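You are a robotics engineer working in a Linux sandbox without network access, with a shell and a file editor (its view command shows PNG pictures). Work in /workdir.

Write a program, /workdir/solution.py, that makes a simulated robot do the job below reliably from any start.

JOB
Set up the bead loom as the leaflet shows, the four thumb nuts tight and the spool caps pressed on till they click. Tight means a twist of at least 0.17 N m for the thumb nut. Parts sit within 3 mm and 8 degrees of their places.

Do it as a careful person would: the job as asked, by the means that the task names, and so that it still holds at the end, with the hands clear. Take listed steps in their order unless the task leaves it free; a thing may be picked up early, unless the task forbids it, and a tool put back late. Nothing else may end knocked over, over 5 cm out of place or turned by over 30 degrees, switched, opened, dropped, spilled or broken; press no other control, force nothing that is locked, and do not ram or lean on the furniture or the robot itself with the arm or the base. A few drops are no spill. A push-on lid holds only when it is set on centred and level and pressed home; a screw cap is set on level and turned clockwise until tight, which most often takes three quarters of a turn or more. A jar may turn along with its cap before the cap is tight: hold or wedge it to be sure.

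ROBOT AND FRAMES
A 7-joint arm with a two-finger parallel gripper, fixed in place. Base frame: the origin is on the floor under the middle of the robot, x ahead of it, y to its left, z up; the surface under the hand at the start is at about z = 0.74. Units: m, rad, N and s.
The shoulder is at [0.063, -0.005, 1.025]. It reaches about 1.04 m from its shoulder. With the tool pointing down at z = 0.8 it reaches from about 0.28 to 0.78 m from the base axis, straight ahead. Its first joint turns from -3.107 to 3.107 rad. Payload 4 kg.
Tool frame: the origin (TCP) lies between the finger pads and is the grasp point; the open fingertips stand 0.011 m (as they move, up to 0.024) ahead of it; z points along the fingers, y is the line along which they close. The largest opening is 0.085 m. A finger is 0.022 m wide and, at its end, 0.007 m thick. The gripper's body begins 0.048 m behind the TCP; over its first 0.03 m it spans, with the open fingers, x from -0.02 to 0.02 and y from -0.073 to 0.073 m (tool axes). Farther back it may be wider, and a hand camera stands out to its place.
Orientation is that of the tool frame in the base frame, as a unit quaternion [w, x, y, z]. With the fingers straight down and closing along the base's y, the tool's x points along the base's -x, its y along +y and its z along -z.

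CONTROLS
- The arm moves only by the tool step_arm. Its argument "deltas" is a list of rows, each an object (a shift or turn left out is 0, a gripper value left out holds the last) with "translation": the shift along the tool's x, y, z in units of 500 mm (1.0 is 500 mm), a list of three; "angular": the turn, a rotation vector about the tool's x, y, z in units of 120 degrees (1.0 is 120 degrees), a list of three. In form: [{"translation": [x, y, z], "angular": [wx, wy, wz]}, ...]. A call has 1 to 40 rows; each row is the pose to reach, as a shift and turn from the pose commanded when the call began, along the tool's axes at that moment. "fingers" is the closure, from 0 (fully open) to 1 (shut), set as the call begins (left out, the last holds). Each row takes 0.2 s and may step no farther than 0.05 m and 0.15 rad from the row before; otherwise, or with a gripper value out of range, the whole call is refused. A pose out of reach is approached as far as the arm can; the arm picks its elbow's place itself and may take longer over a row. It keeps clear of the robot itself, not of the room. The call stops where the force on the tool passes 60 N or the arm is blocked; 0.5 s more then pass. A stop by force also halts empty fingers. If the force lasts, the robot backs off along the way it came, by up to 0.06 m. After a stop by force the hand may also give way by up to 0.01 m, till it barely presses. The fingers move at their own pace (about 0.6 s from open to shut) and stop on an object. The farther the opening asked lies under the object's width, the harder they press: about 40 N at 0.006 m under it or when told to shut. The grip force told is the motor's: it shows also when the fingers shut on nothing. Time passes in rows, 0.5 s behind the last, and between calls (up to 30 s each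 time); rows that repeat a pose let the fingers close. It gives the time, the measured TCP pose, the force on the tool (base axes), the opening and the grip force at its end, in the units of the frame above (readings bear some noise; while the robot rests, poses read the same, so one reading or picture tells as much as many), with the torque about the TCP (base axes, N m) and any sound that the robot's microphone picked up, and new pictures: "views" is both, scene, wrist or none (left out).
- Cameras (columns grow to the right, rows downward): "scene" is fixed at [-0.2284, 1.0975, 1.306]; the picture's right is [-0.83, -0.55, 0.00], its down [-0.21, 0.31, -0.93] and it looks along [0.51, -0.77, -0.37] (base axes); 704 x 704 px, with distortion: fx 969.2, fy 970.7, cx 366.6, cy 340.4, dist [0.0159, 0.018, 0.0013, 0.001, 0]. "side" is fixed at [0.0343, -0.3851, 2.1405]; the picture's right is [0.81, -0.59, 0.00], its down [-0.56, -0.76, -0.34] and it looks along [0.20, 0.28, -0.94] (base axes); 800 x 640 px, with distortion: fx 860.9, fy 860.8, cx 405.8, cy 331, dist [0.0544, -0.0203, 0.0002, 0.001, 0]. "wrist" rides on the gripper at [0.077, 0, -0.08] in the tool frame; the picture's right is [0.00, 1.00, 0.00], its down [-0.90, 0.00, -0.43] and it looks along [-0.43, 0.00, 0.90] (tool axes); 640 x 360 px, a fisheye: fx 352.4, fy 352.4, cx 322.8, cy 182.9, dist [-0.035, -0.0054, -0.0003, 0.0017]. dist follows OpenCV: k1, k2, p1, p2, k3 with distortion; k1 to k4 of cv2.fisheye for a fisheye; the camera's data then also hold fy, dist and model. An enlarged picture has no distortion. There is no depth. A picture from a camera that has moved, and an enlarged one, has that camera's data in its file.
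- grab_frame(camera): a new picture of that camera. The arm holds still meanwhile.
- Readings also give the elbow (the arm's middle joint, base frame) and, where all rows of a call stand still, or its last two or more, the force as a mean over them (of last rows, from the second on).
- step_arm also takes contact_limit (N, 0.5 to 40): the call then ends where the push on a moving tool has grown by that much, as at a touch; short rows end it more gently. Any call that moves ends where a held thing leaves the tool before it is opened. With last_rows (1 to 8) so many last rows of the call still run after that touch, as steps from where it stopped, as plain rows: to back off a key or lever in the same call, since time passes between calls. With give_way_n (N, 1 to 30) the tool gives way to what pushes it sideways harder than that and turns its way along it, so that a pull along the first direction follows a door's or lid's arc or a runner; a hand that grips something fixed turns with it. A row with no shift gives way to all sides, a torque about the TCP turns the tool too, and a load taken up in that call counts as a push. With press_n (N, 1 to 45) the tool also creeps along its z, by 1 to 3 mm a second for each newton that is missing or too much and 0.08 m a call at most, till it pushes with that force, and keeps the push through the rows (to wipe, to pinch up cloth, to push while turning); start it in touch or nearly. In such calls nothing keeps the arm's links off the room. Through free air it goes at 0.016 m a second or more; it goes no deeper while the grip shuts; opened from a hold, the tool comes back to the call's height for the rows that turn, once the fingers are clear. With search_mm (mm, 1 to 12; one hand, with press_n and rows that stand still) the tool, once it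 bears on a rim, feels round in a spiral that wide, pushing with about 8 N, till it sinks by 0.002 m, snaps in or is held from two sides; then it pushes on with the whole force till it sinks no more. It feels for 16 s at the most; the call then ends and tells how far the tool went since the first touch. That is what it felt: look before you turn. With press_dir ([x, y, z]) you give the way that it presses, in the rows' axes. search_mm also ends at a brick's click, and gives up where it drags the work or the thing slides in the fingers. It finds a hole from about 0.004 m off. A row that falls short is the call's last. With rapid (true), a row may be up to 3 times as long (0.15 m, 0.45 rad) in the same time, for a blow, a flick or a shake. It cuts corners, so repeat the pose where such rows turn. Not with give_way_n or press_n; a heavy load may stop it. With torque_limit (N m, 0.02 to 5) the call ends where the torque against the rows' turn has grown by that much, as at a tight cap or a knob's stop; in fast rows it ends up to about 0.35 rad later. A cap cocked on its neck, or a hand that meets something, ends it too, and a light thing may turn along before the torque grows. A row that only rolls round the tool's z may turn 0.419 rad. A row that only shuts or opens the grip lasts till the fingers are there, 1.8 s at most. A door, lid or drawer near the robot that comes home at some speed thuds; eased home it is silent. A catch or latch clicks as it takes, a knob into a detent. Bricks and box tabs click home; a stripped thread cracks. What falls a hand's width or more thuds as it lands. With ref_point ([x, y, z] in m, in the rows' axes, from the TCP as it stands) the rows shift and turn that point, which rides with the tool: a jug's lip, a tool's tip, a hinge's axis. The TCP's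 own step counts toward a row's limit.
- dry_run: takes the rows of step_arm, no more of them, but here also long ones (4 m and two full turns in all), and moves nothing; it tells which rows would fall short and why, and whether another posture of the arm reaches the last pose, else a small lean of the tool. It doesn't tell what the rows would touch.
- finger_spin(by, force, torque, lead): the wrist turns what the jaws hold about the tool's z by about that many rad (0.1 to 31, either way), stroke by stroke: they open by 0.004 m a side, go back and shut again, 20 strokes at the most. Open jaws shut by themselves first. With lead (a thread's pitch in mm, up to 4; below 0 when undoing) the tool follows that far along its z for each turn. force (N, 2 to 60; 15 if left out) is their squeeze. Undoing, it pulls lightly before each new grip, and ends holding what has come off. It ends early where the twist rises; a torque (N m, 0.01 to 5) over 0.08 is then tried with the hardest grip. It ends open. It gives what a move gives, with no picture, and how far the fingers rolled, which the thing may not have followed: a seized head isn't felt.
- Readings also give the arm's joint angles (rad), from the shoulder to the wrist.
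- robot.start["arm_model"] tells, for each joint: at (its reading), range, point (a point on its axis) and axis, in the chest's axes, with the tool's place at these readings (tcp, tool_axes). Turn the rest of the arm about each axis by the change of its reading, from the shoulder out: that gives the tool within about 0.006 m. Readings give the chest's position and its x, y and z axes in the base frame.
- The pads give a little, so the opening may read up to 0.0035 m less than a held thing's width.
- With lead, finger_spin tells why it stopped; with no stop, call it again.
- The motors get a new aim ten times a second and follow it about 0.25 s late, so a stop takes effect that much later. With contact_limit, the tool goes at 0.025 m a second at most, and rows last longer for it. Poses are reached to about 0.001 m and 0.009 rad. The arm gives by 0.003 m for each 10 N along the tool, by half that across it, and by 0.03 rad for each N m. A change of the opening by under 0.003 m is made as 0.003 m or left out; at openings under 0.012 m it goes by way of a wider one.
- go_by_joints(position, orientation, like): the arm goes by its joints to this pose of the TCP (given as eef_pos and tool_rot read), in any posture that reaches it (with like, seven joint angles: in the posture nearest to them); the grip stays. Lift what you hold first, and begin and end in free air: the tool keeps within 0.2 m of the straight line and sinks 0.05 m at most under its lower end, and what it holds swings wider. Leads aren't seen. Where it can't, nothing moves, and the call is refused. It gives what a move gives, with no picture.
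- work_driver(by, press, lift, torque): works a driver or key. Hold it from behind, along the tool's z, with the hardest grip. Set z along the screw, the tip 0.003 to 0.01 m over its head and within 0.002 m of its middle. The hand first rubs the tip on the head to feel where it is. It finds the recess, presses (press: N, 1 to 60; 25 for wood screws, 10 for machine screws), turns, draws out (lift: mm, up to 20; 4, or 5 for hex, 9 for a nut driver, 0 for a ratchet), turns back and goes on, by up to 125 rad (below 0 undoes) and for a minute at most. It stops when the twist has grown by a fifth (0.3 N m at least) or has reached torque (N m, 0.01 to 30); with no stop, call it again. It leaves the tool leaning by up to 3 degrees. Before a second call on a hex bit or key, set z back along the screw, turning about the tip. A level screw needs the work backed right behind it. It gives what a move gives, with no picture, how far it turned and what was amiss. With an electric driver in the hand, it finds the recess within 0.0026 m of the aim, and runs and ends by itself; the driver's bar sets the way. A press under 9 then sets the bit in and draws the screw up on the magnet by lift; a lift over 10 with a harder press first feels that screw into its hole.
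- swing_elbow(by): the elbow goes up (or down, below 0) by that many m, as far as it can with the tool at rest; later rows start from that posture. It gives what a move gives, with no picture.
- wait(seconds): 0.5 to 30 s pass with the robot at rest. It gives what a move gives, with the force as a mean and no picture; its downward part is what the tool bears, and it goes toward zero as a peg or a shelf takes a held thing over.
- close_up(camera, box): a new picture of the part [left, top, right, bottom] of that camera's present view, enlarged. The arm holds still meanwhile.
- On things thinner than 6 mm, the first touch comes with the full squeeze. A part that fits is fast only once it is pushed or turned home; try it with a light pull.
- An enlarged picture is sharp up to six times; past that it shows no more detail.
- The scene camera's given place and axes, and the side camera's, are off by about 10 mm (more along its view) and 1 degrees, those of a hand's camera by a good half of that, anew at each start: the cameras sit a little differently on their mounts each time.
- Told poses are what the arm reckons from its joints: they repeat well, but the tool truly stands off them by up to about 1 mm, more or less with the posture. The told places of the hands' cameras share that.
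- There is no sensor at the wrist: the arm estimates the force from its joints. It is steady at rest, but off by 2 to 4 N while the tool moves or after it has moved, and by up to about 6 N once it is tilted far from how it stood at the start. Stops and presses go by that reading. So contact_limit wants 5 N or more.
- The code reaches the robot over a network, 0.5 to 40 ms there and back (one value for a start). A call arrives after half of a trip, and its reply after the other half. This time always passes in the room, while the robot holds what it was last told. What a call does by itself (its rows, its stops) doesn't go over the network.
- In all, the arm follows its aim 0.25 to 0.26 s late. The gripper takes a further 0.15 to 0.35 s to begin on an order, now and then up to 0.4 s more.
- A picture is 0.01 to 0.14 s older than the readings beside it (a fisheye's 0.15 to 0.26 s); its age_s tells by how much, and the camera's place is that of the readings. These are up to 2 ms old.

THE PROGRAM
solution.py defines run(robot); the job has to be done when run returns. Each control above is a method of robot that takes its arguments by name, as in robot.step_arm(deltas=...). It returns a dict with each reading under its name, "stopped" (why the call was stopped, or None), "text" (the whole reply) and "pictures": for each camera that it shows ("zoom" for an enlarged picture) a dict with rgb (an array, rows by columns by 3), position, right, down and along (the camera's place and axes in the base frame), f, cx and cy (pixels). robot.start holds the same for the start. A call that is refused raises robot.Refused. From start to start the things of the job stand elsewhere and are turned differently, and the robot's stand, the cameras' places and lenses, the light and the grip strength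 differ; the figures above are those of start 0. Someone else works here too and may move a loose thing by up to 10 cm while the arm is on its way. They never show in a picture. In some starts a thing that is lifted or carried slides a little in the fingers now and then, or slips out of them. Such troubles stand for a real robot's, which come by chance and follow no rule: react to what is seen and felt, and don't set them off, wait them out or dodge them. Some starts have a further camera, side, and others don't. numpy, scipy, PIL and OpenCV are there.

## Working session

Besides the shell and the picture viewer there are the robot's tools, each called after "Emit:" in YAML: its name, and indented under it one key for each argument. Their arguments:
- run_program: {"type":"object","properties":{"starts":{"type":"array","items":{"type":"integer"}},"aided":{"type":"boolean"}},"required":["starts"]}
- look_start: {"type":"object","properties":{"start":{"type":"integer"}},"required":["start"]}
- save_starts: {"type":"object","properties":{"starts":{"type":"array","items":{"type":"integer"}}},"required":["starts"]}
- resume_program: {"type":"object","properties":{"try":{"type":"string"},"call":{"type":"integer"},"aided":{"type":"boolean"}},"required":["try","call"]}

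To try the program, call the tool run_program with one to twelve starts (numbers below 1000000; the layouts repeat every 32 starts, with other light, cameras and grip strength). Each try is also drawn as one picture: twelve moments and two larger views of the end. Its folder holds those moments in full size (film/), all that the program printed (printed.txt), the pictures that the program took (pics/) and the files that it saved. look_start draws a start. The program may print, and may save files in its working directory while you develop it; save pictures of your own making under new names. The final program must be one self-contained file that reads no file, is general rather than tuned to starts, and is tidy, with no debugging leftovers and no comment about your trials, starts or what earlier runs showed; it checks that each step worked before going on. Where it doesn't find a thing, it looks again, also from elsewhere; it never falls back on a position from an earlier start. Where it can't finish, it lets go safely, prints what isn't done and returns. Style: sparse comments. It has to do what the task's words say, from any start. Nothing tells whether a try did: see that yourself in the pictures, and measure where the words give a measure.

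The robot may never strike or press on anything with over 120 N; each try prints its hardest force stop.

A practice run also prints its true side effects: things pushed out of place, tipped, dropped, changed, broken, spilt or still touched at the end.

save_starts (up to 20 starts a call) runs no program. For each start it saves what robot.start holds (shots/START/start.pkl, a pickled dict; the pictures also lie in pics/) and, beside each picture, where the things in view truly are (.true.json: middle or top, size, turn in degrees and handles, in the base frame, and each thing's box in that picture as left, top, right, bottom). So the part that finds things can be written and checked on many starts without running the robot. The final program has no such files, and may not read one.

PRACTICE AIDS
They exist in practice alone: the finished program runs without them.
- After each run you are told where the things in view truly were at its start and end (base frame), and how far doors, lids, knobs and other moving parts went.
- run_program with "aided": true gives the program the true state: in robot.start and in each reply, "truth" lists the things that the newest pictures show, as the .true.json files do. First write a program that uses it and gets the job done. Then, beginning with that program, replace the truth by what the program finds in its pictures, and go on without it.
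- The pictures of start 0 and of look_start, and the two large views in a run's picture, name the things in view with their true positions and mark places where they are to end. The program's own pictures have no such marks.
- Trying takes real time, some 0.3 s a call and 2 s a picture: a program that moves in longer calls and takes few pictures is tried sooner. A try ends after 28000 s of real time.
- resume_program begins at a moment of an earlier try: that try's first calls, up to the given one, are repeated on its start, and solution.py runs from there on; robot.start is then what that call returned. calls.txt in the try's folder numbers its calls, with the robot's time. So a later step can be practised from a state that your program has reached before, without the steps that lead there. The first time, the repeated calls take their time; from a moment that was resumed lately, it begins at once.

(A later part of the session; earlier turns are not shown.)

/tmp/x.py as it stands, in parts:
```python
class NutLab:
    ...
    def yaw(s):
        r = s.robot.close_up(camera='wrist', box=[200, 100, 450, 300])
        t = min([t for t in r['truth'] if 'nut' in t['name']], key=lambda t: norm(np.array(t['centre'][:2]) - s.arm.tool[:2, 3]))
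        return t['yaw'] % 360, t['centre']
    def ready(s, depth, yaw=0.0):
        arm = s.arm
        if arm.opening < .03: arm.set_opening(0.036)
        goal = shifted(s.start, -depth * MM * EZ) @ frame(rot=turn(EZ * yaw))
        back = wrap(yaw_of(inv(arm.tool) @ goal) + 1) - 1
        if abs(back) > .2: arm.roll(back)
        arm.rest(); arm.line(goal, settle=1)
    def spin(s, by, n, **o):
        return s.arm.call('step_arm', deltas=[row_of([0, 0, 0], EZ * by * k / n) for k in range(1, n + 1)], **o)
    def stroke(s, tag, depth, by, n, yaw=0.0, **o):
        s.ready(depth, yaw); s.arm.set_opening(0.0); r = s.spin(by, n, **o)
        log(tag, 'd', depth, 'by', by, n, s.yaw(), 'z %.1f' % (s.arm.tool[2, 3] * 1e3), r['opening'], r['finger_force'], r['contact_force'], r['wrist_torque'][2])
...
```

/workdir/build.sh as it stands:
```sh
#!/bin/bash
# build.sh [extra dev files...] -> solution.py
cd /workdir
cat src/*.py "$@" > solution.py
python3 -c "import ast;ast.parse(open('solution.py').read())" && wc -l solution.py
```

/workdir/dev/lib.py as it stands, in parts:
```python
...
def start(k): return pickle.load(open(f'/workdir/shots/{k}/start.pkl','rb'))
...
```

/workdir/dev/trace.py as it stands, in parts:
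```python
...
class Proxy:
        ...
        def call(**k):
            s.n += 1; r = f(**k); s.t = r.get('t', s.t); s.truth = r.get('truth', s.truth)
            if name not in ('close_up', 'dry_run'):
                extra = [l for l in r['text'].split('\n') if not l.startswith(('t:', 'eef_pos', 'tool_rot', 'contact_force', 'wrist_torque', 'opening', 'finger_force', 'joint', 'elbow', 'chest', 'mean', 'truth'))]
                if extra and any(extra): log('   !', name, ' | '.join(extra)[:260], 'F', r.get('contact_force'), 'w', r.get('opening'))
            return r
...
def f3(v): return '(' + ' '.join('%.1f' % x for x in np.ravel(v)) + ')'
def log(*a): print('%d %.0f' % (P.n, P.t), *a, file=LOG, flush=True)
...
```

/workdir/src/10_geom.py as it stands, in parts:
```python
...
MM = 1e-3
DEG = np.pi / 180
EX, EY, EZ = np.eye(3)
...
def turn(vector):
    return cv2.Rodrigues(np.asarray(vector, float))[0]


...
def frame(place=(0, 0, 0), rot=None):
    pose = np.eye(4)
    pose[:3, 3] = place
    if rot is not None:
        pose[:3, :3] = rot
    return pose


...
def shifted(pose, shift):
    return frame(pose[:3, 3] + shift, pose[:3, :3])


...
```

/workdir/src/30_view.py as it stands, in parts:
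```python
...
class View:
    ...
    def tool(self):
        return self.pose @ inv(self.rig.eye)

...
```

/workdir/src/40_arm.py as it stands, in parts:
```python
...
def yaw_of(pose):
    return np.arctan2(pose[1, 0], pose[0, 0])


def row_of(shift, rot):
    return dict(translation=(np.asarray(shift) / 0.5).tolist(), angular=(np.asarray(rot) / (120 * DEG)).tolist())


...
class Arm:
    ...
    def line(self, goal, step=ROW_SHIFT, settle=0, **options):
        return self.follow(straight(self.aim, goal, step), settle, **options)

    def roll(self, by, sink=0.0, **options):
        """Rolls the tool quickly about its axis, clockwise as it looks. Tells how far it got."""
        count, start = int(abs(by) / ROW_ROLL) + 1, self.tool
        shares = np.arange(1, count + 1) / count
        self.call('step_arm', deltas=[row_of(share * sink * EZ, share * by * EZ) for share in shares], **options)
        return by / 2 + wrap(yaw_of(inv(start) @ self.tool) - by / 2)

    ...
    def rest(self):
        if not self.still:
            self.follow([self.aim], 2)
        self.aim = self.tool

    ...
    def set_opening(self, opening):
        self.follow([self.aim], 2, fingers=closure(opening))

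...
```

Emit:
resume_program:
  try: "022_start28"
  call: 400
  aided: true

```text
start 28: the program ran to its end; ended at 809 s after 178 calls; force stops 0; side effects: none; picture: runs/026_start28/film.png
truly, at the start (base frame, m): loom bed middle [0.433, 0.035, 0.791], turned 178.0 degrees; loom cheek middle [0.374, 0.445, 0.779], turned -7.0 degrees; loom cheek middle [0.595, 0.185, 0.77], turned 36.0 degrees; loom cheek middle [0.52, 0.398, 0.779], turned 131.0 degrees; loom cheek middle [0.635, 0.277, 0.77], turned -172.0 degrees; warp roller middle [0.447, 0.353, 0.76], turned -179.0 degrees; spring bridge middle [0.583, -0.338, 0.757], turned 37.0 degrees; black thread spool middle [0.305, -0.321, 0.765], turned 169.0 degrees; teal seed bead tin middle [0.289, 0.291, 0.757], turned -30.0 degrees; warp roller middle [0.393, 0.352, 0.76], turned -179.0 degrees; spring bridge middle [0.511, -0.285, 0.757], turned -180.0 degrees; white thread spool middle [0.348, -0.197, 0.765], turned -179.0 degrees; red seed bead tin middle [0.374, 0.242, 0.757], turned -95.0 degrees; thumb nut middle [0.499, -0.13, 0.748], turned 75.0 degrees; thumb nut middle [0.472, -0.245, 0.757], turned -162.0 degrees; thumb nut middle [0.454, -0.312, 0.757], turned 90.0 degrees
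truly, at the end (base frame, m): loom bed middle [0.432, 0.036, 0.791], turned 178.0 degrees; loom cheek middle [0.559, 0.081, 0.789], turned -2.0 degrees; loom cheek middle [0.555, -0.019, 0.789], turned -2.0 degrees; loom cheek middle [0.305, -0.008, 0.789], turned 178.0 degrees; loom cheek middle [0.31, 0.092, 0.789], turned 178.0 degrees; warp roller middle [0.295, 0.042, 0.807], turned 178.0 degrees; spring bridge middle [0.547, 0.032, 0.827], turned 178.0 degrees; black thread spool middle [0.305, -0.321, 0.765], turned 169.0 degrees; teal seed bead tin middle [0.289, 0.291, 0.757], turned -30.0 degrees; warp roller middle [0.569, 0.03, 0.807], turned 178.0 degrees; spring bridge middle [0.317, 0.042, 0.827], turned -2.0 degrees; white thread spool middle [0.348, -0.197, 0.765], turned -179.0 degrees; red seed bead tin middle [0.374, 0.242, 0.757], turned -95.0 degrees; thumb nut middle [0.499, -0.13, 0.748], turned 75.0 degrees; thumb nut middle [0.319, 0.091, 0.839], turned 154.0 degrees; thumb nut middle [0.454, -0.312, 0.757], turned 90.0 degrees
```

```bash
cd /workdir && grep -v "grab_frame\| roll " $(ls -d runs/*/ | tail -1)log.txt | cut -c1-200
```

```text
2 596 [0.322      0.09       0.86159501] (353.0, [0.321, 0.09, 0.839])
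6 600 run d 0 by 1.55 4 (267.0, [0.321, 0.091, 0.839]) z 859.9 0.0248 23.7 [-3.1, 2.5, 1.5] -0.04
13 608 short d 0 by 0.7 2 (247.0, [0.321, 0.091, 0.839]) z 861.3 0.0248 23.4 [-1.7, 2.6, 0.1] 0.17
20 616 short d 0 by 0.7 2 (246.0, [0.321, 0.091, 0.839]) z 860.3 0.0248 23.7 [-1.2, 1.7, 1.2] 0.08
27 623 short d 0 by 0.7 2 (246.0, [0.321, 0.091, 0.839]) z 860.5 0.0248 24.2 [-3.3, 4.4, -0.5] -0.02
34 630 short d 0 by 0.7 2 (246.0, [0.321, 0.09, 0.839]) z 861.2 0.0244 23.8 [-2.3, 1.2, 1.8] 0.02
41 640 long d 0 by 2.5 7 (245.0, [0.321, 0.09, 0.839]) z 862.4 0.0248 23.8 [-0.8, 1.2, -0.5] 0.09
48 650 long d 0 by 2.5 7 (245.0, [0.321, 0.09, 0.839]) z 861.5 0.0248 23.4 [-1.6, 1.5, 0.6] 0.13
55 658 short d 1.5 by 0.7 2 (231.0, [0.321, 0.09, 0.839]) z 858.5 0.0248 24.5 [-2.4, 0.9, 0.2] 0.13
62 666 short d 1.5 by 0.7 2 (231.0, [0.321, 0.09, 0.839]) z 859.9 0.0248 24.0 [1.1, 0.7, -0.3] -0.08
69 674 short d 1.5 by 0.7 2 (231.0, [0.321, 0.09, 0.839]) z 860.0 0.0244 23.9 [0.3, 2.8, 2.2] 0.12
76 681 short d 1.5 by 0.7 2 (229.0, [0.321, 0.09, 0.839]) z 858.6 0.0248 23.6 [-0.3, 4.2, 0.7] 0.17
83 691 long d 1.5 by 2.5 7 (226.0, [0.321, 0.09, 0.84]) z 859.2 0.0248 23.9 [0.4, 0.3, -3.8] -0.07
90 703 long d 1.5 by 2.5 7 (223.0, [0.321, 0.09, 0.839]) z 859.0 0.0248 23.8 [-1.2, 1.4, -2.8] 0.08
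97 712 short d 3 by 0.7 2 (222.0, [0.321, 0.09, 0.839]) z 858.4 0.0244 23.9 [0.8, 3.9, -0.2] 0.05
104 719 short d 3 by 0.7 2 (217.0, [0.321, 0.09, 0.839]) z 858.2 0.0248 24.1 [1.4, 0.8, -0.1] -0.06
111 726 short d 3 by 0.7 2 (212.0, [0.321, 0.09, 0.839]) z 858.4 0.0248 24.0 [1.4, 3.9, 1.3] -0.03
118 733 short d 3 by 0.7 2 (201.0, [0.321, 0.09, 0.839]) z 858.4 0.0244 24.3 [-0.9, 0.8, 1.1] 0.0
125 743 long d 3 by 2.5 7 (183.0, [0.321, 0.091, 0.839]) z 858.2 0.0248 23.8 [-0.3, -0.7, 1.7] 0.03
132 753 long d 3 by 2.5 7 (176.0, [0.321, 0.091, 0.839]) z 858.1 0.0248 23.6 [2.6, -2.4, 0.3] 0.03
139 761 short d 4.5 by 0.7 2 (175.0, [0.32, 0.09, 0.839]) z 856.7 0.0244 23.7 [-1.4, 3.8, 1.4] -0.07
146 768 short d 4.5 by 0.7 2 (175.0, [0.32, 0.09, 0.839]) z 857.9 0.0248 23.5 [0.0, 3.6, 0.4] 0.18
153 776 short d 4.5 by 0.7 2 (169.0, [0.32, 0.089, 0.839]) z 855.8 0.0248 23.5 [1.6, 2.3, 0.1] 0.12
160 783 short d 4.5 by 0.7 2 (170.0, [0.319, 0.089, 0.839]) z 857.7 0.0248 24.0 [4.6, 1.6, 1.2] 0.02
167 792 long d 4.5 by 2.5 7 (166.0, [0.32, 0.091, 0.839]) z 858.2 0.0248 23.7 [1.3, -2.0, 2.2] 0.12
174 802 long d 4.5 by 2.5 7 (153.0, [0.319, 0.091, 0.839]) z 858.3 0.0248 24.1 [2.9, -3.4, 1.2] 0.01
178 809 cpu 1
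```

```bash
cd /workdir
cat dev/nutlab.py > /tmp/x.py; cat >> /tmp/x.py <<'E'
def experiment(robot):
    L = NutLab(robot, '/workdir/runs/022_start0/state0527.pkl'); log(L.start[:3, 3], L.yaw())
    L.stroke('run', 2.5, 1.1, 4)
    for block in range(10):
        T = []; Y = []
        for k in range(6):
            T.append(L.spin(0.025, 1)['wrist_torque'][2])
            if k in (2, 5): Y.append(L.yaw()[0])
        log('tool %.1f' % (yaw_of(L.arm.tool) / DEG), Y, T, 'mean %.3f' % np.mean(T))
    for k in range(8): L.stroke('short', 2.5, 0.7, 2, yaw=1.1 + .1 * k)
    L.ready(0, 1.1); T = [L.spin(0.025, 1)['wrist_torque'][2] for k in range(40)]; log('free %.3f' % np.mean(T))
E
./build.sh dev/trace.py /tmp/x.py
```

```text
2155 solution.py
```

Emit:
resume_program:
  try: "022_start0"
  call: 527
  aided: true

```text
start 0: the program ran to its end; ended at 937 s after 186 calls; force stops 0; side effects: none; picture: runs/027_start0/film.png
truly, at the start (base frame, m): loom bed middle [0.518, -0.02, 0.791], turned 75.0 degrees; loom cheek middle [0.643, 0.345, 0.748], turned -93.0 degrees; loom cheek middle [0.565, 0.335, 0.779], turned 90.0 degrees; loom cheek middle [0.548, 0.438, 0.749], turned 163.0 degrees; loom cheek middle [0.57, 0.214, 0.779], turned -51.0 degrees; warp roller middle [0.447, 0.29, 0.76], turned -180.0 degrees; spring bridge middle [0.565, -0.335, 0.757], turned -180.0 degrees; black thread spool middle [0.37, -0.403, 0.765], turned -62.0 degrees; teal seed bead tin middle [0.323, 0.194, 0.76], turned 142.0 degrees; warp roller middle [0.393, 0.29, 0.76], turned -180.0 degrees; spring bridge middle [0.511, -0.335, 0.757], turned -180.0 degrees; white thread spool middle [0.314, -0.476, 0.753], turned 178.0 degrees; red seed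 bead tin middle [0.321, 0.383, 0.76], turned -150.0 degrees; thumb nut middle [0.44, -0.274, 0.757], turned -18.0 degrees; thumb nut middle [0.492, -0.247, 0.757], turned -89.0 degrees; thumb nut middle [0.454, -0.362, 0.757], turned 90.0 degrees
truly, at the end (base frame, m): loom bed middle [0.518, -0.02, 0.791], turned 75.0 degrees; loom cheek middle [0.534, -0.153, 0.789], turned -105.0 degrees; loom cheek middle [0.503, 0.114, 0.789], turned 74.0 degrees; loom cheek middle [0.599, 0.088, 0.789], turned 75.0 degrees; loom cheek middle [0.437, -0.127, 0.789], turned -105.0 degrees; warp roller middle [0.555, 0.113, 0.807], turned 75.0 degrees; spring bridge middle [0.549, 0.091, 0.827], turned -106.0 degrees; black thread spool middle [0.37, -0.403, 0.765], turned -62.0 degrees; teal seed bead tin middle [0.323, 0.194, 0.76], turned 142.0 degrees; warp roller middle [0.483, -0.151, 0.807], turned 75.0 degrees; spring bridge middle [0.488, -0.13, 0.827], turned -105.0 degrees; white thread spool middle [0.314, -0.476, 0.753], turned 178.0 degrees; red seed bead tin middle [0.321, 0.383, 0.76], turned -150.0 degrees; thumb nut middle [0.44, -0.274, 0.757], turned -18.0 degrees; thumb nut middle [0.492, -0.247, 0.757], turned -89.0 degrees; thumb nut middle [0.5, 0.105, 0.839], turned 135.0 degrees
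```

```bash
cd /workdir && grep -v "grab_frame\| roll " $(ls -d runs/*/ | tail -1)log.txt | cut -c1-200
```

```text
2 800 [0.5007    0.104     0.8615262] (245.0, [0.5, 0.105, 0.839])
6 804 run d 2.5 by 1.1 4 (182.0, [0.5, 0.105, 0.839]) z 859.4 0.0244 38.8 [0.2, 0.5, -0.9] -0.22
14 808 tool 27.0 [178.0, 174.0] [-0.12, -0.2, -0.16, -0.16, -0.09, -0.02] mean -0.125
22 812 tool 18.4 [170.0, 165.0] [-0.12, -0.16, -0.08, -0.04, 0.03, -0.06] mean -0.072
30 817 tool 9.8 [161.0, 157.0] [-0.06, -0.14, -0.17, -0.12, -0.11, -0.13] mean -0.122
38 821 tool 1.6 [153.0, 149.0] [-0.02, -0.19, -0.2, -0.02, 0.1, 0.1] mean -0.038
46 825 tool -6.8 [146.0, 143.0] [0.03, 0.1, 0.05, 0.17, 0.25, 0.14] mean 0.123
54 830 tool -15.3 [140.0, 139.0] [0.27, 0.27, 0.18, 0.18, 0.23, 0.19] mean 0.220
62 834 tool -24.2 [139.0, 139.0] [0.17, 0.14, 0.22, 0.14, 0.17, 0.21] mean 0.175
70 838 tool -32.4 [138.0, 138.0] [0.15, 0.18, 0.17, 0.29, 0.18, 0.21] mean 0.197
78 842 tool -41.1 [137.0, 137.0] [0.29, 0.29, 0.34, 0.42, 0.24, 0.33] mean 0.318
86 847 tool -50.1 [136.0, 136.0] [0.15, 0.19, 0.16, 0.19, 0.07, 0.03] mean 0.132
93 855 short d 2.5 by 0.7 2 (136.0, [0.501, 0.104, 0.839]) z 858.1 0.0248 39.2 [-1.3, 2.0, -2.2] 0.21
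100 862 short d 2.5 by 0.7 2 (136.0, [0.501, 0.105, 0.839]) z 858.2 0.0244 39.7 [-1.0, 3.5, -2.7] 0.01
107 869 short d 2.5 by 0.7 2 (136.0, [0.501, 0.105, 0.839]) z 858.4 0.0248 39.1 [0.2, 1.1, -1.4] 0.28
114 876 short d 2.5 by 0.7 2 (135.0, [0.501, 0.105, 0.839]) z 858.3 0.0248 39.7 [-1.0, 3.2, -2.9] 0.25
121 883 short d 2.5 by 0.7 2 (135.0, [0.501, 0.105, 0.839]) z 858.1 0.0248 39.8 [-1.3, 1.1, -1.5] 0.18
128 890 short d 2.5 by 0.7 2 (135.0, [0.501, 0.105, 0.839]) z 858.6 0.0244 39.5 [-1.2, 0.9, -2.2] 0.0
135 897 short d 2.5 by 0.7 2 (135.0, [0.5, 0.104, 0.839]) z 858.4 0.0248 39.5 [0.0, 1.7, -1.9] 0.29
142 904 short d 2.5 by 0.7 2 (135.0, [0.5, 0.105, 0.839]) z 858.3 0.0248 39.6 [0.5, 2.0, -2.5] 0.21
186 937 free -0.105
186 937 cpu 1
```

```bash
cd /workdir
cat dev/nutlab.py > /tmp/x.py; cat >> /tmp/x.py <<'E'
def experiment(robot):
    L = NutLab(robot, '/workdir/runs/022_start28/state0400.pkl'); log(L.start[:3, 3], L.yaw(), yaw_of(L.start) / DEG)
    L.stroke('run', 0, 1.45, 4)
    L.ready(0, -.2); T = [L.spin(0.025, 1)['wrist_torque'][2] for k in range(36)]; log('free %.3f' % np.mean(T))
    for depth in (0, 1.5, 3, 4.5):
        L.ready(depth, -.2); L.arm.set_opening(0.0)
        for block in range(3):
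            T = []; Y = []
            for k in range(12):
                T.append(L.spin(0.025, 1)['wrist_torque'][2])
                if k % 4 == 3: Y.append(L.yaw()[0])
            log('d', depth, 'z %.1f' % (L.arm.tool[2, 3] * 1e3), 'tool %.1f' % (yaw_of(L.arm.tool) / DEG), Y, T, 'mean %.3f' % np.mean(T))
    for depth in (3, 4.5):
        for k in range(4): L.stroke('short', depth, 0.8, 2, yaw=-.2 + .1 * k)
    L.ready(0)
E
./build.sh dev/trace.py /tmp/x.py
```

```text
2159 solution.py
```

Emit:
resume_program:
  try: "022_start28"
  call: 400
  aided: true

```text
start 28: the program ran to its end; ended at 831 s after 305 calls; force stops 0; side effects: none; picture: runs/028_start28/film.png
truly, at the start (base frame, m): loom bed middle [0.433, 0.035, 0.791], turned 178.0 degrees; loom cheek middle [0.374, 0.445, 0.779], turned -7.0 degrees; loom cheek middle [0.595, 0.185, 0.77], turned 36.0 degrees; loom cheek middle [0.52, 0.398, 0.779], turned 131.0 degrees; loom cheek middle [0.635, 0.277, 0.77], turned -172.0 degrees; warp roller middle [0.447, 0.353, 0.76], turned -179.0 degrees; spring bridge middle [0.583, -0.338, 0.757], turned 37.0 degrees; black thread spool middle [0.305, -0.321, 0.765], turned 169.0 degrees; teal seed bead tin middle [0.289, 0.291, 0.757], turned -30.0 degrees; warp roller middle [0.393, 0.352, 0.76], turned -179.0 degrees; spring bridge middle [0.511, -0.285, 0.757], turned -180.0 degrees; white thread spool middle [0.348, -0.197, 0.765], turned -179.0 degrees; red seed bead tin middle [0.374, 0.242, 0.757], turned -95.0 degrees; thumb nut middle [0.499, -0.13, 0.748], turned 75.0 degrees; thumb nut middle [0.472, -0.245, 0.757], turned -162.0 degrees; thumb nut middle [0.454, -0.312, 0.757], turned 90.0 degrees
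truly, at the end (base frame, m): loom bed middle [0.434, 0.037, 0.791], turned 177.0 degrees; loom cheek middle [0.561, 0.082, 0.789], turned -3.0 degrees; loom cheek middle [0.556, -0.018, 0.789], turned -2.0 degrees; loom cheek middle [0.306, -0.006, 0.789], turned 178.0 degrees; loom cheek middle [0.311, 0.093, 0.789], turned 178.0 degrees; warp roller middle [0.297, 0.044, 0.807], turned 177.0 degrees; spring bridge middle [0.549, 0.032, 0.827], turned 177.0 degrees; black thread spool middle [0.305, -0.321, 0.765], turned 169.0 degrees; teal seed bead tin middle [0.289, 0.291, 0.757], turned -30.0 degrees; warp roller middle [0.571, 0.03, 0.807], turned 177.0 degrees; spring bridge middle [0.318, 0.043, 0.827], turned -2.0 degrees; white thread spool middle [0.348, -0.197, 0.765], turned -179.0 degrees; red seed bead tin middle [0.374, 0.242, 0.757], turned -95.0 degrees; thumb nut middle [0.499, -0.13, 0.748], turned 75.0 degrees; thumb nut middle [0.321, 0.093, 0.839], turned -120.0 degrees; thumb nut middle [0.454, -0.312, 0.757], turned 90.0 degrees
```

```bash
cd /workdir && grep -v "grab_frame\| roll " $(ls -d runs/*/ | tail -1)log.txt | cut -c1-200
```

```text
2 596 [0.322      0.09       0.86159501] (353.0, [0.321, 0.09, 0.839]) 101.92903022570935
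6 600 run d 0 by 1.45 4 (273.0, [0.321, 0.091, 0.839]) z 860.0 0.0248 23.7 [-2.6, 0.7, 1.0] -0.08
46 632 free -0.053
65 646 d 0 z 861.5 tool 96.2 [268.0, 262.0, 256.0] [-0.07, -0.04, -0.05, -0.01, -0.02, -0.02, -0.06, -0.03, 0.03, 0.02, 0.03, 0.06] mean -0.013
80 655 d 0 z 861.1 tool 79.1 [255.0, 253.0, 250.0] [0.01, -0.06, 0.01, 0.04, 0.01, 0.05, 0.05, 0.08, 0.07, 0.23, 0.26, 0.18] mean 0.077
95 664 d 0 z 861.2 tool 62.1 [247.0, 247.0, 247.0] [0.2, 0.21, 0.17, 0.14, 0.1, 0.11, 0.08, 0.04, 0.06, 0.16, 0.2, 0.16] mean 0.136
115 679 d 1.5 z 860.0 tool 96.3 [247.0, 247.0, 247.0] [0.03, 0.06, 0.06, 0.13, 0.11, -0.01, 0.01, 0.04, 0.14, 0.01, 0.11, 0.13] mean 0.068
130 688 d 1.5 z 859.0 tool 79.2 [246.0, 246.0, 246.0] [0.17, 0.16, 0.16, 0.14, 0.19, 0.09, 0.12, 0.2, 0.15, 0.06, 0.03, 0.14] mean 0.134
145 697 d 1.5 z 858.6 tool 62.1 [246.0, 246.0, 245.0] [0.22, 0.15, 0.15, 0.11, 0.12, 0.16, 0.17, 0.2, 0.16, 0.11, 0.07, 0.09] mean 0.143
165 712 d 3 z 858.0 tool 96.5 [245.0, 245.0, 245.0] [0.11, 0.14, 0.13, 0.16, 0.1, 0.07, 0.09, 0.11, 0.08, -0.04, -0.02, 0.02] mean 0.079
180 722 d 3 z 857.9 tool 79.2 [245.0, 244.0, 244.0] [0.09, 0.03, 0.12, 0.11, 0.12, 0.17, 0.09, 0.09, 0.05, 0.1, 0.04, 0.02] mean 0.086
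195 731 d 3 z 858.1 tool 62.3 [244.0, 244.0, 244.0] [0.07, -0.08, 0.05, 0.08, 0.07, 0.19, 0.1, 0.08, 0.11, 0.06, 0.08, 0.13] mean 0.078
215 747 d 4.5 z 856.8 tool 96.6 [243.0, 243.0, 243.0] [0.19, 0.18, 0.16, 0.07, 0.05, 0.09, 0.0, 0.07, 0.01, 0.05, 0.06, 0.07] mean 0.083
230 756 d 4.5 z 856.7 tool 79.3 [243.0, 243.0, 243.0] [0.12, 0.1, 0.15, 0.14, 0.1, 0.02, 0.02, 0.07, 0.04, 0.03, 0.07, -0.03] mean 0.069
245 765 d 4.5 z 856.4 tool 62.5 [243.0, 242.0, 242.0] [0.06, 0.11, 0.13, 0.16, 0.25, 0.22, 0.19, 0.23, 0.21, 0.12, 0.08, 0.14] mean 0.158
252 773 short d 3 by 0.8 2 (242.0, [0.321, 0.092, 0.839]) z 857.4 0.0248 23.4 [-2.2, 1.8, 0.1] 0.12
259 781 short d 3 by 0.8 2 (242.0, [0.321, 0.093, 0.839]) z 856.7 0.0248 24.0 [-3.8, 2.3, 0.4] 0.16
266 788 short d 3 by 0.8 2 (242.0, [0.321, 0.093, 0.839]) z 856.8 0.0248 23.8 [-4.9, 3.0, 0.5] 0.05
273 796 short d 3 by 0.8 2 (241.0, [0.321, 0.093, 0.839]) z 856.6 0.0244 23.5 [-2.6, 1.9, 0.3] 0.07
280 804 short d 4.5 by 0.8 2 (241.0, [0.321, 0.093, 0.839]) z 855.5 0.0248 23.7 [-1.6, 1.7, 0.3] 0.06
287 811 short d 4.5 by 0.8 2 (241.0, [0.321, 0.093, 0.839]) z 856.2 0.0248 23.7 [-2.2, 1.9, 0.5] 0.03
294 818 short d 4.5 by 0.8 2 (240.0, [0.321, 0.093, 0.839]) z 855.9 0.0248 23.7 [-3.6, -1.5, 0.9] 0.1
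301 826 short d 4.5 by 0.8 2 (240.0, [0.321, 0.093, 0.839]) z 855.7 0.0244 23.6 [-5.0, 2.4, 1.5] 0.09
305 831 cpu 2
```

```bash
cd /workdir
cat dev/nutlab.py > /tmp/x.py; cat >> /tmp/x.py <<'E'
def experiment(robot):
    L = NutLab(robot, '/workdir/runs/022_start28/state0400.pkl'); log(L.start[:3, 3], L.yaw(), yaw_of(L.start) / DEG); arm = L.arm
    L.stroke('run', 1.5, 1.45, 4)
    L.ready(-16, -.2); arm.set_opening(0.0); T = [L.spin(0.03, 1)['wrist_torque'][2] for k in range(30)]; log('free %.3f' % np.mean(T))
    for force in (25, 35, 45, 45):
        arm.rest(); arm.roll(-.9); arm.rest(); arm.line(shifted(L.start, 13 * MM * EZ) @ frame(rot=turn(EZ * -.2)), settle=2)
        r = arm.call('step_arm', deltas=[{}] * 10, press_n=force); log('pressed', r['contact_force'], r['eef_pos'], r['opening'])
        for block in range(3):
            T = []; Y = []
            for k in range(10):
                T.append(L.spin(0.03, 1, press_n=force)['wrist_torque'][2])
                if k % 5 == 4: Y.append(L.yaw()[0])
            log('F', force, arm.force, f3(L.arm.tool[:3, 3] * 1e3), 'tool %.1f' % (yaw_of(L.arm.tool) / DEG), Y, T, 'mean %.3f' % np.mean(T))
        arm.line(shifted(arm.aim, 0.025 * EZ), 0.01); log('off', L.yaw())
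E
./build.sh dev/trace.py /tmp/x.py
```

```text
2158 solution.py
```

Emit:
resume_program:
  try: "022_start28"
  call: 400
  aided: true

```text
start 28: the program ran to its end; ended at 753 s after 213 calls; force stops 0; side effects: none; picture: runs/029_start28/film.png
truly, at the start (base frame, m): loom bed middle [0.433, 0.035, 0.791], turned 178.0 degrees; loom cheek middle [0.374, 0.445, 0.779], turned -7.0 degrees; loom cheek middle [0.595, 0.185, 0.77], turned 36.0 degrees; loom cheek middle [0.52, 0.398, 0.779], turned 131.0 degrees; loom cheek middle [0.635, 0.277, 0.77], turned -172.0 degrees; warp roller middle [0.447, 0.353, 0.76], turned -179.0 degrees; spring bridge middle [0.583, -0.338, 0.757], turned 37.0 degrees; black thread spool middle [0.305, -0.321, 0.765], turned 169.0 degrees; teal seed bead tin middle [0.289, 0.291, 0.757], turned -30.0 degrees; warp roller middle [0.393, 0.352, 0.76], turned -179.0 degrees; spring bridge middle [0.511, -0.285, 0.757], turned -180.0 degrees; white thread spool middle [0.348, -0.197, 0.765], turned -179.0 degrees; red seed bead tin middle [0.374, 0.242, 0.757], turned -95.0 degrees; thumb nut middle [0.499, -0.13, 0.748], turned 75.0 degrees; thumb nut middle [0.472, -0.245, 0.757], turned -162.0 degrees; thumb nut middle [0.454, -0.312, 0.757], turned 90.0 degrees
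truly, at the end (base frame, m): loom bed middle [0.435, 0.037, 0.791], turned 177.0 degrees; loom cheek middle [0.562, 0.081, 0.789], turned -3.0 degrees; loom cheek middle [0.558, -0.019, 0.789], turned -2.0 degrees; loom cheek middle [0.308, -0.007, 0.789], turned 177.0 degrees; loom cheek middle [0.313, 0.093, 0.789], turned 178.0 degrees; warp roller middle [0.298, 0.043, 0.807], turned 177.0 degrees; spring bridge middle [0.55, 0.031, 0.827], turned 177.0 degrees; black thread spool middle [0.305, -0.321, 0.765], turned 169.0 degrees; teal seed bead tin middle [0.289, 0.291, 0.757], turned -30.0 degrees; warp roller middle [0.572, 0.03, 0.807], turned 177.0 degrees; spring bridge middle [0.319, 0.041, 0.827], turned -3.0 degrees; white thread spool middle [0.348, -0.197, 0.765], turned -179.0 degrees; red seed bead tin middle [0.374, 0.242, 0.757], turned -95.0 degrees; thumb nut middle [0.499, -0.13, 0.748], turned 75.0 degrees; thumb nut middle [0.322, 0.092, 0.839], turned -110.0 degrees; thumb nut middle [0.454, -0.312, 0.757], turned 90.0 degrees
```

```bash
cd /workdir && grep -v "grab_frame\| roll " $(ls -d runs/*/ | tail -1)log.txt | cut -c1-200 | head -50
```

```text
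2 596 [0.322      0.09       0.86159501] (353.0, [0.321, 0.09, 0.839]) 101.92903022570935
6 600 run d 1.5 by 1.45 4 (274.0, [0.321, 0.091, 0.839]) z 858.4 0.0248 22.9 [-2.3, 0.9, 2.0] -0.11
41 629 free -0.069
46 636 pressed [-3.1, -2.9, 25.8] [0.3217, 0.0893, 0.871] 0.0
58 644 F 25 [-4.7 -5.8 25.1] (321.2 89.3 871.0) tool 96.6 [265.0, 257.0] [0.01, 0.04, 0.03, 0.06, 0.08, 0.04, 0.04, 0.07, 0.1, 0.21] mean 0.068
70 651 F 25 [-7.  -2.6 25.1] (320.0 90.2 870.8) tool 79.4 [257.0, 256.0] [0.17, 0.15, 0.09, 0.13, 0.05, 0.12, 0.1, 0.13, 0.1, 0.12] mean 0.116
82 658 F 25 [-5.1  1.8 25.3] (320.1 91.1 870.9) tool 62.3 [256.0, 255.0] [0.16, 0.09, 0.16, 0.23, 0.12, 0.16, 0.11, 0.02, 0.07, 0.04] mean 0.116
84 660 off (255.0, [0.321, 0.091, 0.839])
89 667 pressed [-2.7, -4.9, 32.6] [0.3213, 0.0902, 0.8709] 0.0
101 674 F 35 [-5.6 -3.8 36.8] (320.1 90.7 871.0) tool 97.0 [254.0, 254.0] [0.16, 0.12, 0.16, 0.22, 0.22, 0.23, 0.21, 0.25, 0.23, 0.24] mean 0.204
113 682 F 35 [-8.3 -1.9 34.8] (319.8 91.5 870.9) tool 79.3 [254.0, 253.0] [0.22, 0.16, 0.26, 0.28, 0.31, 0.31, 0.23, 0.24, 0.21, 0.15] mean 0.237
125 689 F 35 [-7.5  1.3 35. ] (319.7 92.0 870.9) tool 62.5 [253.0, 252.0] [0.27, 0.26, 0.24, 0.26, 0.3, 0.29, 0.29, 0.23, 0.12, 0.18] mean 0.244
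127 690 off (252.0, [0.321, 0.091, 0.839])
132 698 pressed [-6.0, -6.0, 46.9] [0.322, 0.0895, 0.8709] 0.0
144 705 F 45 [-6.7 -5.2 46.7] (320.6 89.8 870.8) tool 97.1 [252.0, 252.0] [0.2, 0.22, 0.29, 0.2, 0.22, 0.27, 0.31, 0.35, 0.26, 0.31] mean 0.263
156 713 F 45 [-8.6 -4.8 46.7] (319.9 90.7 870.9) tool 79.7 [252.0, 251.0] [0.33, 0.35, 0.34, 0.36, 0.31, 0.33, 0.33, 0.26, 0.28, 0.17] mean 0.306
168 721 F 45 [-10.5  -1.8  45.3] (319.3 91.4 870.9) tool 62.5 [251.0, 251.0] [0.17, 0.17, 0.16, 0.22, 0.23, 0.21, 0.26, 0.13, 0.12, 0.15] mean 0.182
170 722 off (251.0, [0.322, 0.092, 0.839])
175 729 pressed [-5.2, -4.7, 45.8] [0.3222, 0.0898, 0.871] 0.0
187 737 F 45 [-5.7 -5.8 42.7] (320.7 89.8 870.9) tool 96.9 [250.0, 250.0] [0.23, 0.19, 0.28, 0.27, 0.3, 0.32, 0.36, 0.28, 0.3, 0.31] mean 0.284
199 744 F 45 [-8.4 -6.9 44.9] (319.9 89.8 870.8) tool 79.9 [250.0, 250.0] [0.3, 0.3, 0.34, 0.33, 0.39, 0.31, 0.3, 0.18, 0.24, 0.25] mean 0.294
211 752 F 45 [-9.5 -4.  45.4] (319.4 90.4 870.8) tool 62.5 [250.0, 250.0] [0.28, 0.28, 0.27, 0.32, 0.31, 0.36, 0.25, 0.2, 0.24, 0.2] mean 0.271
213 753 off (250.0, [0.322, 0.092, 0.839])
213 753 cpu 1
```

```bash
cd /workdir
cat dev/nutlab.py > /tmp/x.py; cat >> /tmp/x.py <<'E'
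def experiment(robot):
    L = NutLab(robot, '/workdir/runs/022_start28/state0400.pkl'); log(L.start[:3, 3], L.yaw(), yaw_of(L.start) / DEG); arm = L.arm
    L.stroke('run', 1.5, 1.45, 4)
    L.stroke('seat', 3, .9, 12, yaw=-.2)
    for rise in (2, 2, 4, 4, 6, 6, 9, 9):
        L.ready(4.0, -.2); arm.set_opening(0.0); out = []
        for k in range(6):
            r = arm.call('step_arm', deltas=[row_of([0, 0, -rise * MM / 6 * j / 3], EZ * .15 * j / 3) for j in (1, 2, 3)])
            out.append((L.yaw()[0], r['contact_force'][2], r['wrist_torque'][2]))
        log('rise', rise, 'z %.1f' % (arm.tool[2, 3] * 1e3), out)
    L.ready(0)
E
./build.sh dev/trace.py /tmp/x.py
```

```text
2155 solution.py
```

Emit:
resume_program:
  try: "022_start28"
  call: 400
  aided: true

```text
start 28: the program ran to its end; ended at 725 s after 153 calls; force stops 0; side effects: none; picture: runs/030_start28/film.png
truly, at the start (base frame, m): loom bed middle [0.433, 0.035, 0.791], turned 178.0 degrees; loom cheek middle [0.374, 0.445, 0.779], turned -7.0 degrees; loom cheek middle [0.595, 0.185, 0.77], turned 36.0 degrees; loom cheek middle [0.52, 0.398, 0.779], turned 131.0 degrees; loom cheek middle [0.635, 0.277, 0.77], turned -172.0 degrees; warp roller middle [0.447, 0.353, 0.76], turned -179.0 degrees; spring bridge middle [0.583, -0.338, 0.757], turned 37.0 degrees; black thread spool middle [0.305, -0.321, 0.765], turned 169.0 degrees; teal seed bead tin middle [0.289, 0.291, 0.757], turned -30.0 degrees; warp roller middle [0.393, 0.352, 0.76], turned -179.0 degrees; spring bridge middle [0.511, -0.285, 0.757], turned -180.0 degrees; white thread spool middle [0.348, -0.197, 0.765], turned -179.0 degrees; red seed bead tin middle [0.374, 0.242, 0.757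], turned -95.0 degrees; thumb nut middle [0.499, -0.13, 0.748], turned 75.0 degrees; thumb nut middle [0.472, -0.245, 0.757], turned -162.0 degrees; thumb nut middle [0.454, -0.312, 0.757], turned 90.0 degrees
truly, at the end (base frame, m): loom bed middle [0.432, 0.053, 0.791], turned 172.0 degrees; loom cheek middle [0.563, 0.086, 0.789], turned -8.0 degrees; loom cheek middle [0.549, -0.013, 0.789], turned -8.0 degrees; loom cheek middle [0.302, 0.02, 0.789], turned 173.0 degrees; loom cheek middle [0.315, 0.119, 0.789], turned 173.0 degrees; warp roller middle [0.297, 0.07, 0.807], turned 172.0 degrees; spring bridge middle [0.546, 0.038, 0.827], turned 172.0 degrees; black thread spool middle [0.305, -0.321, 0.765], turned 169.0 degrees; teal seed bead tin middle [0.289, 0.291, 0.757], turned -30.0 degrees; warp roller middle [0.567, 0.034, 0.807], turned 172.0 degrees; spring bridge middle [0.317, 0.067, 0.827], turned -8.0 degrees; white thread spool middle [0.348, -0.197, 0.765], turned -179.0 degrees; red seed bead tin middle [0.374, 0.242, 0.757], turned -95.0 degrees; thumb nut middle [0.499, -0.13, 0.748], turned 75.0 degrees; thumb nut middle [0.325, 0.118, 0.839], turned -122.0 degrees; thumb nut middle [0.454, -0.312, 0.757], turned 90.0 degrees
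```

```bash
cd /workdir && grep -v "grab_frame\| roll " $(ls -d runs/*/ | tail -1)log.txt | cut -c1-200 | head -50
```

```text
2 596 [0.322      0.09       0.86159501] (353.0, [0.321, 0.09, 0.839]) 101.92903022570935
6 600 run d 1.5 by 1.45 4 (274.0, [0.321, 0.091, 0.839]) z 858.4 0.0248 22.9 [-1.4, 1.6, 1.3] -0.09
13 610 seat d 3 by 0.9 12 (259.0, [0.321, 0.09, 0.839]) z 858.2 0.0248 23.9 [-3.3, 0.3, 1.0] 0.05
30 623 rise 2 z 858.0 [(259.0, -0.9, 0.18), (259.0, 0.9, 0.04), (259.0, 1.0, 0.22), (259.0, 2.0, 0.17), (259.0, 0.6, 0.08), (259.0, -0.5, 0.15)]
47 637 rise 2 z 857.8 [(259.0, 1.6, 0.04), (259.0, 0.4, 0.06), (258.0, 0.3, 0.07), (258.0, 0.7, 0.04), (258.0, 0.0, -0.01), (258.0, -0.3, 0.16)]
64 651 rise 4 z 860.2 [(258.0, 1.2, 0.1), (258.0, -4.1, 0.07), (258.0, -2.4, 0.02), (257.0, -4.9, 0.2), (257.0, -6.0, 0.04), (256.0, -6.9, 0.06)]
81 665 rise 4 z 860.6 [(257.0, 0.1, 0.09), (257.0, -0.8, 0.04), (256.0, -2.0, 0.1), (256.0, -3.7, 0.11), (256.0, -4.3, -0.02), (255.0, -3.9, 0.08)]
98 679 rise 6 z 863.5 [(256.0, 0.0, 0.18), (256.0, -0.7, 0.11), (256.0, -5.0, 0.08), (255.0, -5.1, 0.18), (254.0, -2.9, 0.03), (253.0, -1.9, -0.07)]
104 687    ! step_arm stopped in row 3: the held thing left the tool; the commanded pose is now the measured one F [-0.1, 0.8, 0.1] w 0.0
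115 693 rise 6 z 863.7 [(241.0, 0.1, -0.09), (241.0, 2.0, 0.07), (241.0, -0.4, -0.01), (241.0, 0.3, 0.02), (241.0, 0.5, -0.05), (241.0, -0.4, 0.0)]
121 701    ! step_arm stopped in row 3: the held thing left the tool; the commanded pose is now the measured one F [0.9, -0.5, 0.8] w 0.0
132 707 rise 9 z 866.5 [(238.0, 0.8, -0.07), (238.0, 0.5, -0.04), (238.0, 0.3, -0.05), (238.0, 1.2, -0.09), (238.0, 1.2, -0.04), (238.0, -0.5, 0.0)]
138 714    ! step_arm stopped in row 3: the held thing left the tool; the commanded pose is now the measured one F [0.2, 0.3, 2.7] w 0.0
149 720 rise 9 z 866.0 [(238.0, 2.7, -0.13), (238.0, -0.4, -0.08), (238.0, -1.0, -0.1), (238.0, 1.2, -0.05), (238.0, 0.4, -0.08), (238.0, -0.2, -0.07)]
153 725 cpu 1
```

```bash
cd /workdir
cat dev/nutlab.py > /tmp/x.py; cat >> /tmp/x.py <<'E'
def experiment(robot):
    L = NutLab(robot, '/workdir/runs/022_start28/state0400.pkl'); log(L.start[:3, 3], L.yaw(), yaw_of(L.start) / DEG); arm = L.arm
    L.stroke('run', 1.5, 1.45, 4)
    L.stroke('seat', 0, .9, 12, yaw=-.2)
    for depth in (3, 3, 3):
        L.ready(depth, .6); arm.set_opening(0.0)
        for block in range(4):
            out = []
            for k in range(8):
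                r = L.spin(.05, 1)
                out.append('%d:%.2f,%.0f,%.1f,%.0f' % (L.yaw()[0], r['wrist_torque'][2], r['contact_force'][2], r['eef_pos'][2] * 1e3 - 850, r['opening'] * 1e4 - 240))
            log('tool %.0f' % (yaw_of(L.arm.tool) / DEG), ' '.join(out))
    L.ready(0)
E
./build.sh dev/trace.py /tmp/x.py
```

```text
2157 solution.py
```

Emit:
resume_program:
  try: "022_start28"
  call: 400
  aided: true

```text
start 28: the program ran to its end; ended at 715 s after 222 calls; force stops 0; side effects: none; picture: runs/031_start28/film.png
truly, at the start (base frame, m): loom bed middle [0.433, 0.035, 0.791], turned 178.0 degrees; loom cheek middle [0.374, 0.445, 0.779], turned -7.0 degrees; loom cheek middle [0.595, 0.185, 0.77], turned 36.0 degrees; loom cheek middle [0.52, 0.398, 0.779], turned 131.0 degrees; loom cheek middle [0.635, 0.277, 0.77], turned -172.0 degrees; warp roller middle [0.447, 0.353, 0.76], turned -179.0 degrees; spring bridge middle [0.583, -0.338, 0.757], turned 37.0 degrees; black thread spool middle [0.305, -0.321, 0.765], turned 169.0 degrees; teal seed bead tin middle [0.289, 0.291, 0.757], turned -30.0 degrees; warp roller middle [0.393, 0.352, 0.76], turned -179.0 degrees; spring bridge middle [0.511, -0.285, 0.757], turned -180.0 degrees; white thread spool middle [0.348, -0.197, 0.765], turned -179.0 degrees; red seed bead tin middle [0.374, 0.242, 0.757], turned -95.0 degrees; thumb nut middle [0.499, -0.13, 0.748], turned 75.0 degrees; thumb nut middle [0.472, -0.245, 0.757], turned -162.0 degrees; thumb nut middle [0.454, -0.312, 0.757], turned 90.0 degrees
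truly, at the end (base frame, m): loom bed middle [0.434, 0.035, 0.791], turned 178.0 degrees; loom cheek middle [0.561, 0.081, 0.789], turned -2.0 degrees; loom cheek middle [0.557, -0.019, 0.789], turned -2.0 degrees; loom cheek middle [0.307, -0.01, 0.789], turned 178.0 degrees; loom cheek middle [0.311, 0.09, 0.789], turned 178.0 degrees; warp roller middle [0.297, 0.04, 0.807], turned 178.0 degrees; spring bridge middle [0.549, 0.031, 0.827], turned 178.0 degrees; black thread spool middle [0.305, -0.321, 0.765], turned 169.0 degrees; teal seed bead tin middle [0.289, 0.291, 0.757], turned -30.0 degrees; warp roller middle [0.571, 0.03, 0.807], turned 178.0 degrees; spring bridge middle [0.318, 0.038, 0.827], turned -2.0 degrees; white thread spool middle [0.348, -0.197, 0.765], turned -179.0 degrees; red seed bead tin middle [0.374, 0.242, 0.757], turned -95.0 degrees; thumb nut middle [0.499, -0.13, 0.748], turned 75.0 degrees; thumb nut middle [0.32, 0.089, 0.839], turned -108.0 degrees; thumb nut middle [0.454, -0.312, 0.757], turned 90.0 degrees
```

```bash
cd /workdir && grep -v "grab_frame\| roll " $(ls -d runs/*/ | tail -1)log.txt | cut -c1-220 | head -50
```

```text
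2 596 [0.322      0.09       0.86159501] (353.0, [0.321, 0.09, 0.839]) 101.92903022570935
6 600 run d 1.5 by 1.45 4 (274.0, [0.321, 0.091, 0.839]) z 858.7 0.0248 22.9 [-1.9, 0.9, 1.8] -0.13
13 610 seat d 0 by 0.9 12 (259.0, [0.321, 0.091, 0.839]) z 861.1 0.0248 24.7 [-4.1, -0.2, 1.3] 0.09
32 621 tool 45 259:0.00,3,9.3,8 259:0.08,3,9.3,8 259:0.13,2,8.9,8 259:0.17,-0,8.6,8 259:0.08,-1,8.5,8 259:0.00,-0,8.4,8 259:0.13,0,8.4,8 259:0.27,2,8.4,4
48 627 tool 22 259:0.15,1,8.4,4 259:0.18,1,8.4,8 258:0.03,1,8.3,8 257:0.11,0,8.6,8 257:0.08,-0,8.4,8 257:0.03,-1,8.3,8 257:-0.03,-0,8.3,8 257:-0.11,0,8.2,4
64 633 tool -1 257:0.08,0,8.3,4 257:0.10,0,8.4,8 257:0.06,1,8.3,8 257:0.10,1,8.3,8 257:0.01,2,8.2,8 257:0.00,2,8.1,8 257:-0.02,1,8.2,8 257:0.02,2,8.2,4
80 640 tool -24 257:0.10,1,8.2,4 257:0.14,0,8.2,8 257:0.04,-3,8.3,8 256:0.15,-4,8.4,8 256:0.07,-3,8.6,8 256:0.02,-2,8.7,8 256:0.03,-3,8.5,8 256:-0.07,0,8.5,4
101 655 tool 45 256:0.00,2,8.3,4 256:0.17,1,8.2,4 256:0.14,1,8.1,8 256:0.13,1,8.0,8 256:0.12,1,8.0,8 256:0.18,1,8.2,8 256:0.14,-0,8.1,8 256:0.06,-1,8.2,8
117 661 tool 22 256:0.09,0,8.1,4 255:0.02,1,8.0,4 254:0.17,1,8.5,8 254:0.16,1,8.5,8 254:0.06,-0,8.6,8 254:0.04,0,8.6,8 254:0.00,1,8.4,8 254:-0.04,1,8.5,8
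133 667 tool -1 254:0.09,1,8.5,4 254:0.07,1,8.4,4 254:0.11,2,8.4,8 254:0.06,1,8.3,8 254:0.09,1,8.3,8 254:0.09,-2,8.3,8 254:0.01,-0,8.3,8 254:-0.03,-0,8.3,8
149 674 tool -24 254:0.07,-1,8.3,4 254:0.13,-1,8.3,4 254:0.14,-0,8.3,8 254:0.10,0,8.4,8 253:-0.12,-1,8.3,8 253:0.13,-1,8.4,8 253:0.08,-0,8.4,8 253:0.05,0,8.2,8
170 688 tool 45 253:0.07,2,8.5,8 253:0.07,1,8.5,4 253:0.06,0,8.4,4 253:0.20,2,8.3,8 253:0.19,1,8.2,8 253:0.08,1,8.1,8 253:-0.06,1,8.1,8 253:0.03,1,7.9,8
186 695 tool 22 253:0.12,0,7.9,4 253:0.12,1,8.0,4 253:0.20,1,8.0,4 253:0.15,-0,8.0,8 253:0.08,-0,8.0,8 252:0.04,-0,8.1,8 252:0.00,0,8.1,8 252:0.12,1,8.0,8
202 702 tool -1 252:-0.04,1,8.1,8 252:0.06,1,8.2,4 252:0.04,2,8.3,4 252:0.06,0,8.4,8 252:0.12,1,8.4,8 252:0.05,1,8.4,8 252:0.01,1,8.3,8 252:0.08,1,8.3,8
218 708 tool -24 252:0.10,1,8.4,8 252:0.13,1,8.4,4 252:0.10,1,8.5,4 252:0.23,1,8.4,8 252:0.19,0,8.4,8 252:0.18,-0,8.4,8 252:0.12,0,8.4,8 252:0.07,-0,8.4,8
222 715 cpu 2
```

```bash
cd /workdir
cat dev/nutlab.py > /tmp/x.py; cat >> /tmp/x.py <<'E'
def experiment(robot):
    L = NutLab(robot, '/workdir/runs/022_start0/state0527.pkl'); log(L.start[:3, 3], L.yaw(), yaw_of(L.start) / DEG); arm = L.arm
    L.stroke('run', 0, 1.15, 4)
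    def slow(tag, n, **o):
        for block in range(n):
            T = []; Y = []
            for k in range(8):
                T.append(L.spin(0.03, 1, **o)['wrist_torque'][2])
                if k % 2: Y.append(int(L.yaw()[0]))
            log(tag, arm.force, arm.reading['finger_force'], 'z %.1f' % (arm.tool[2, 3] * 1e3), Y, T, 'mean %.3f' % np.mean(T))
    L.ready(1.0, 1.3); slow('free', 4)
    L.ready(1.0, 1.3); arm.set_opening(0.0235); slow('weak', 4)
    L.ready(-16, 1.3); arm.set_opening(0.0)
    arm.line(shifted(L.start, 13 * MM * EZ) @ frame(rot=turn(EZ * 1.3)), settle=2)
    r = arm.call('step_arm', deltas=[{}] * 10, press_n=45); slow('top', 3, press_n=45)
    arm.line(shifted(arm.aim, 0.025 * EZ), 0.01); arm.set_opening(0.036); arm.roll(-.7); arm.rest(); arm.line(shifted(L.start, 0.02 * EZ) @ frame(rot=turn(EZ * 1.3)))
    L.ready(1.0, 1.3); arm.set_opening(0.0); slow('strong', 4)
    L.ready(1.0, 2.3); arm.set_opening(0.0)
    for block in range(3):
        T = []; Y = []
        for k in range(8):
            T.append(L.spin(-0.03, 1)['wrist_torque'][2])
            if k % 2: Y.append(int(L.yaw()[0]))
        log('undo', Y, T, 'mean %.3f' % np.mean(T))
    L.ready(0)
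E
./build.sh dev/trace.py /tmp/x.py
```

```text
2169 solution.py
```

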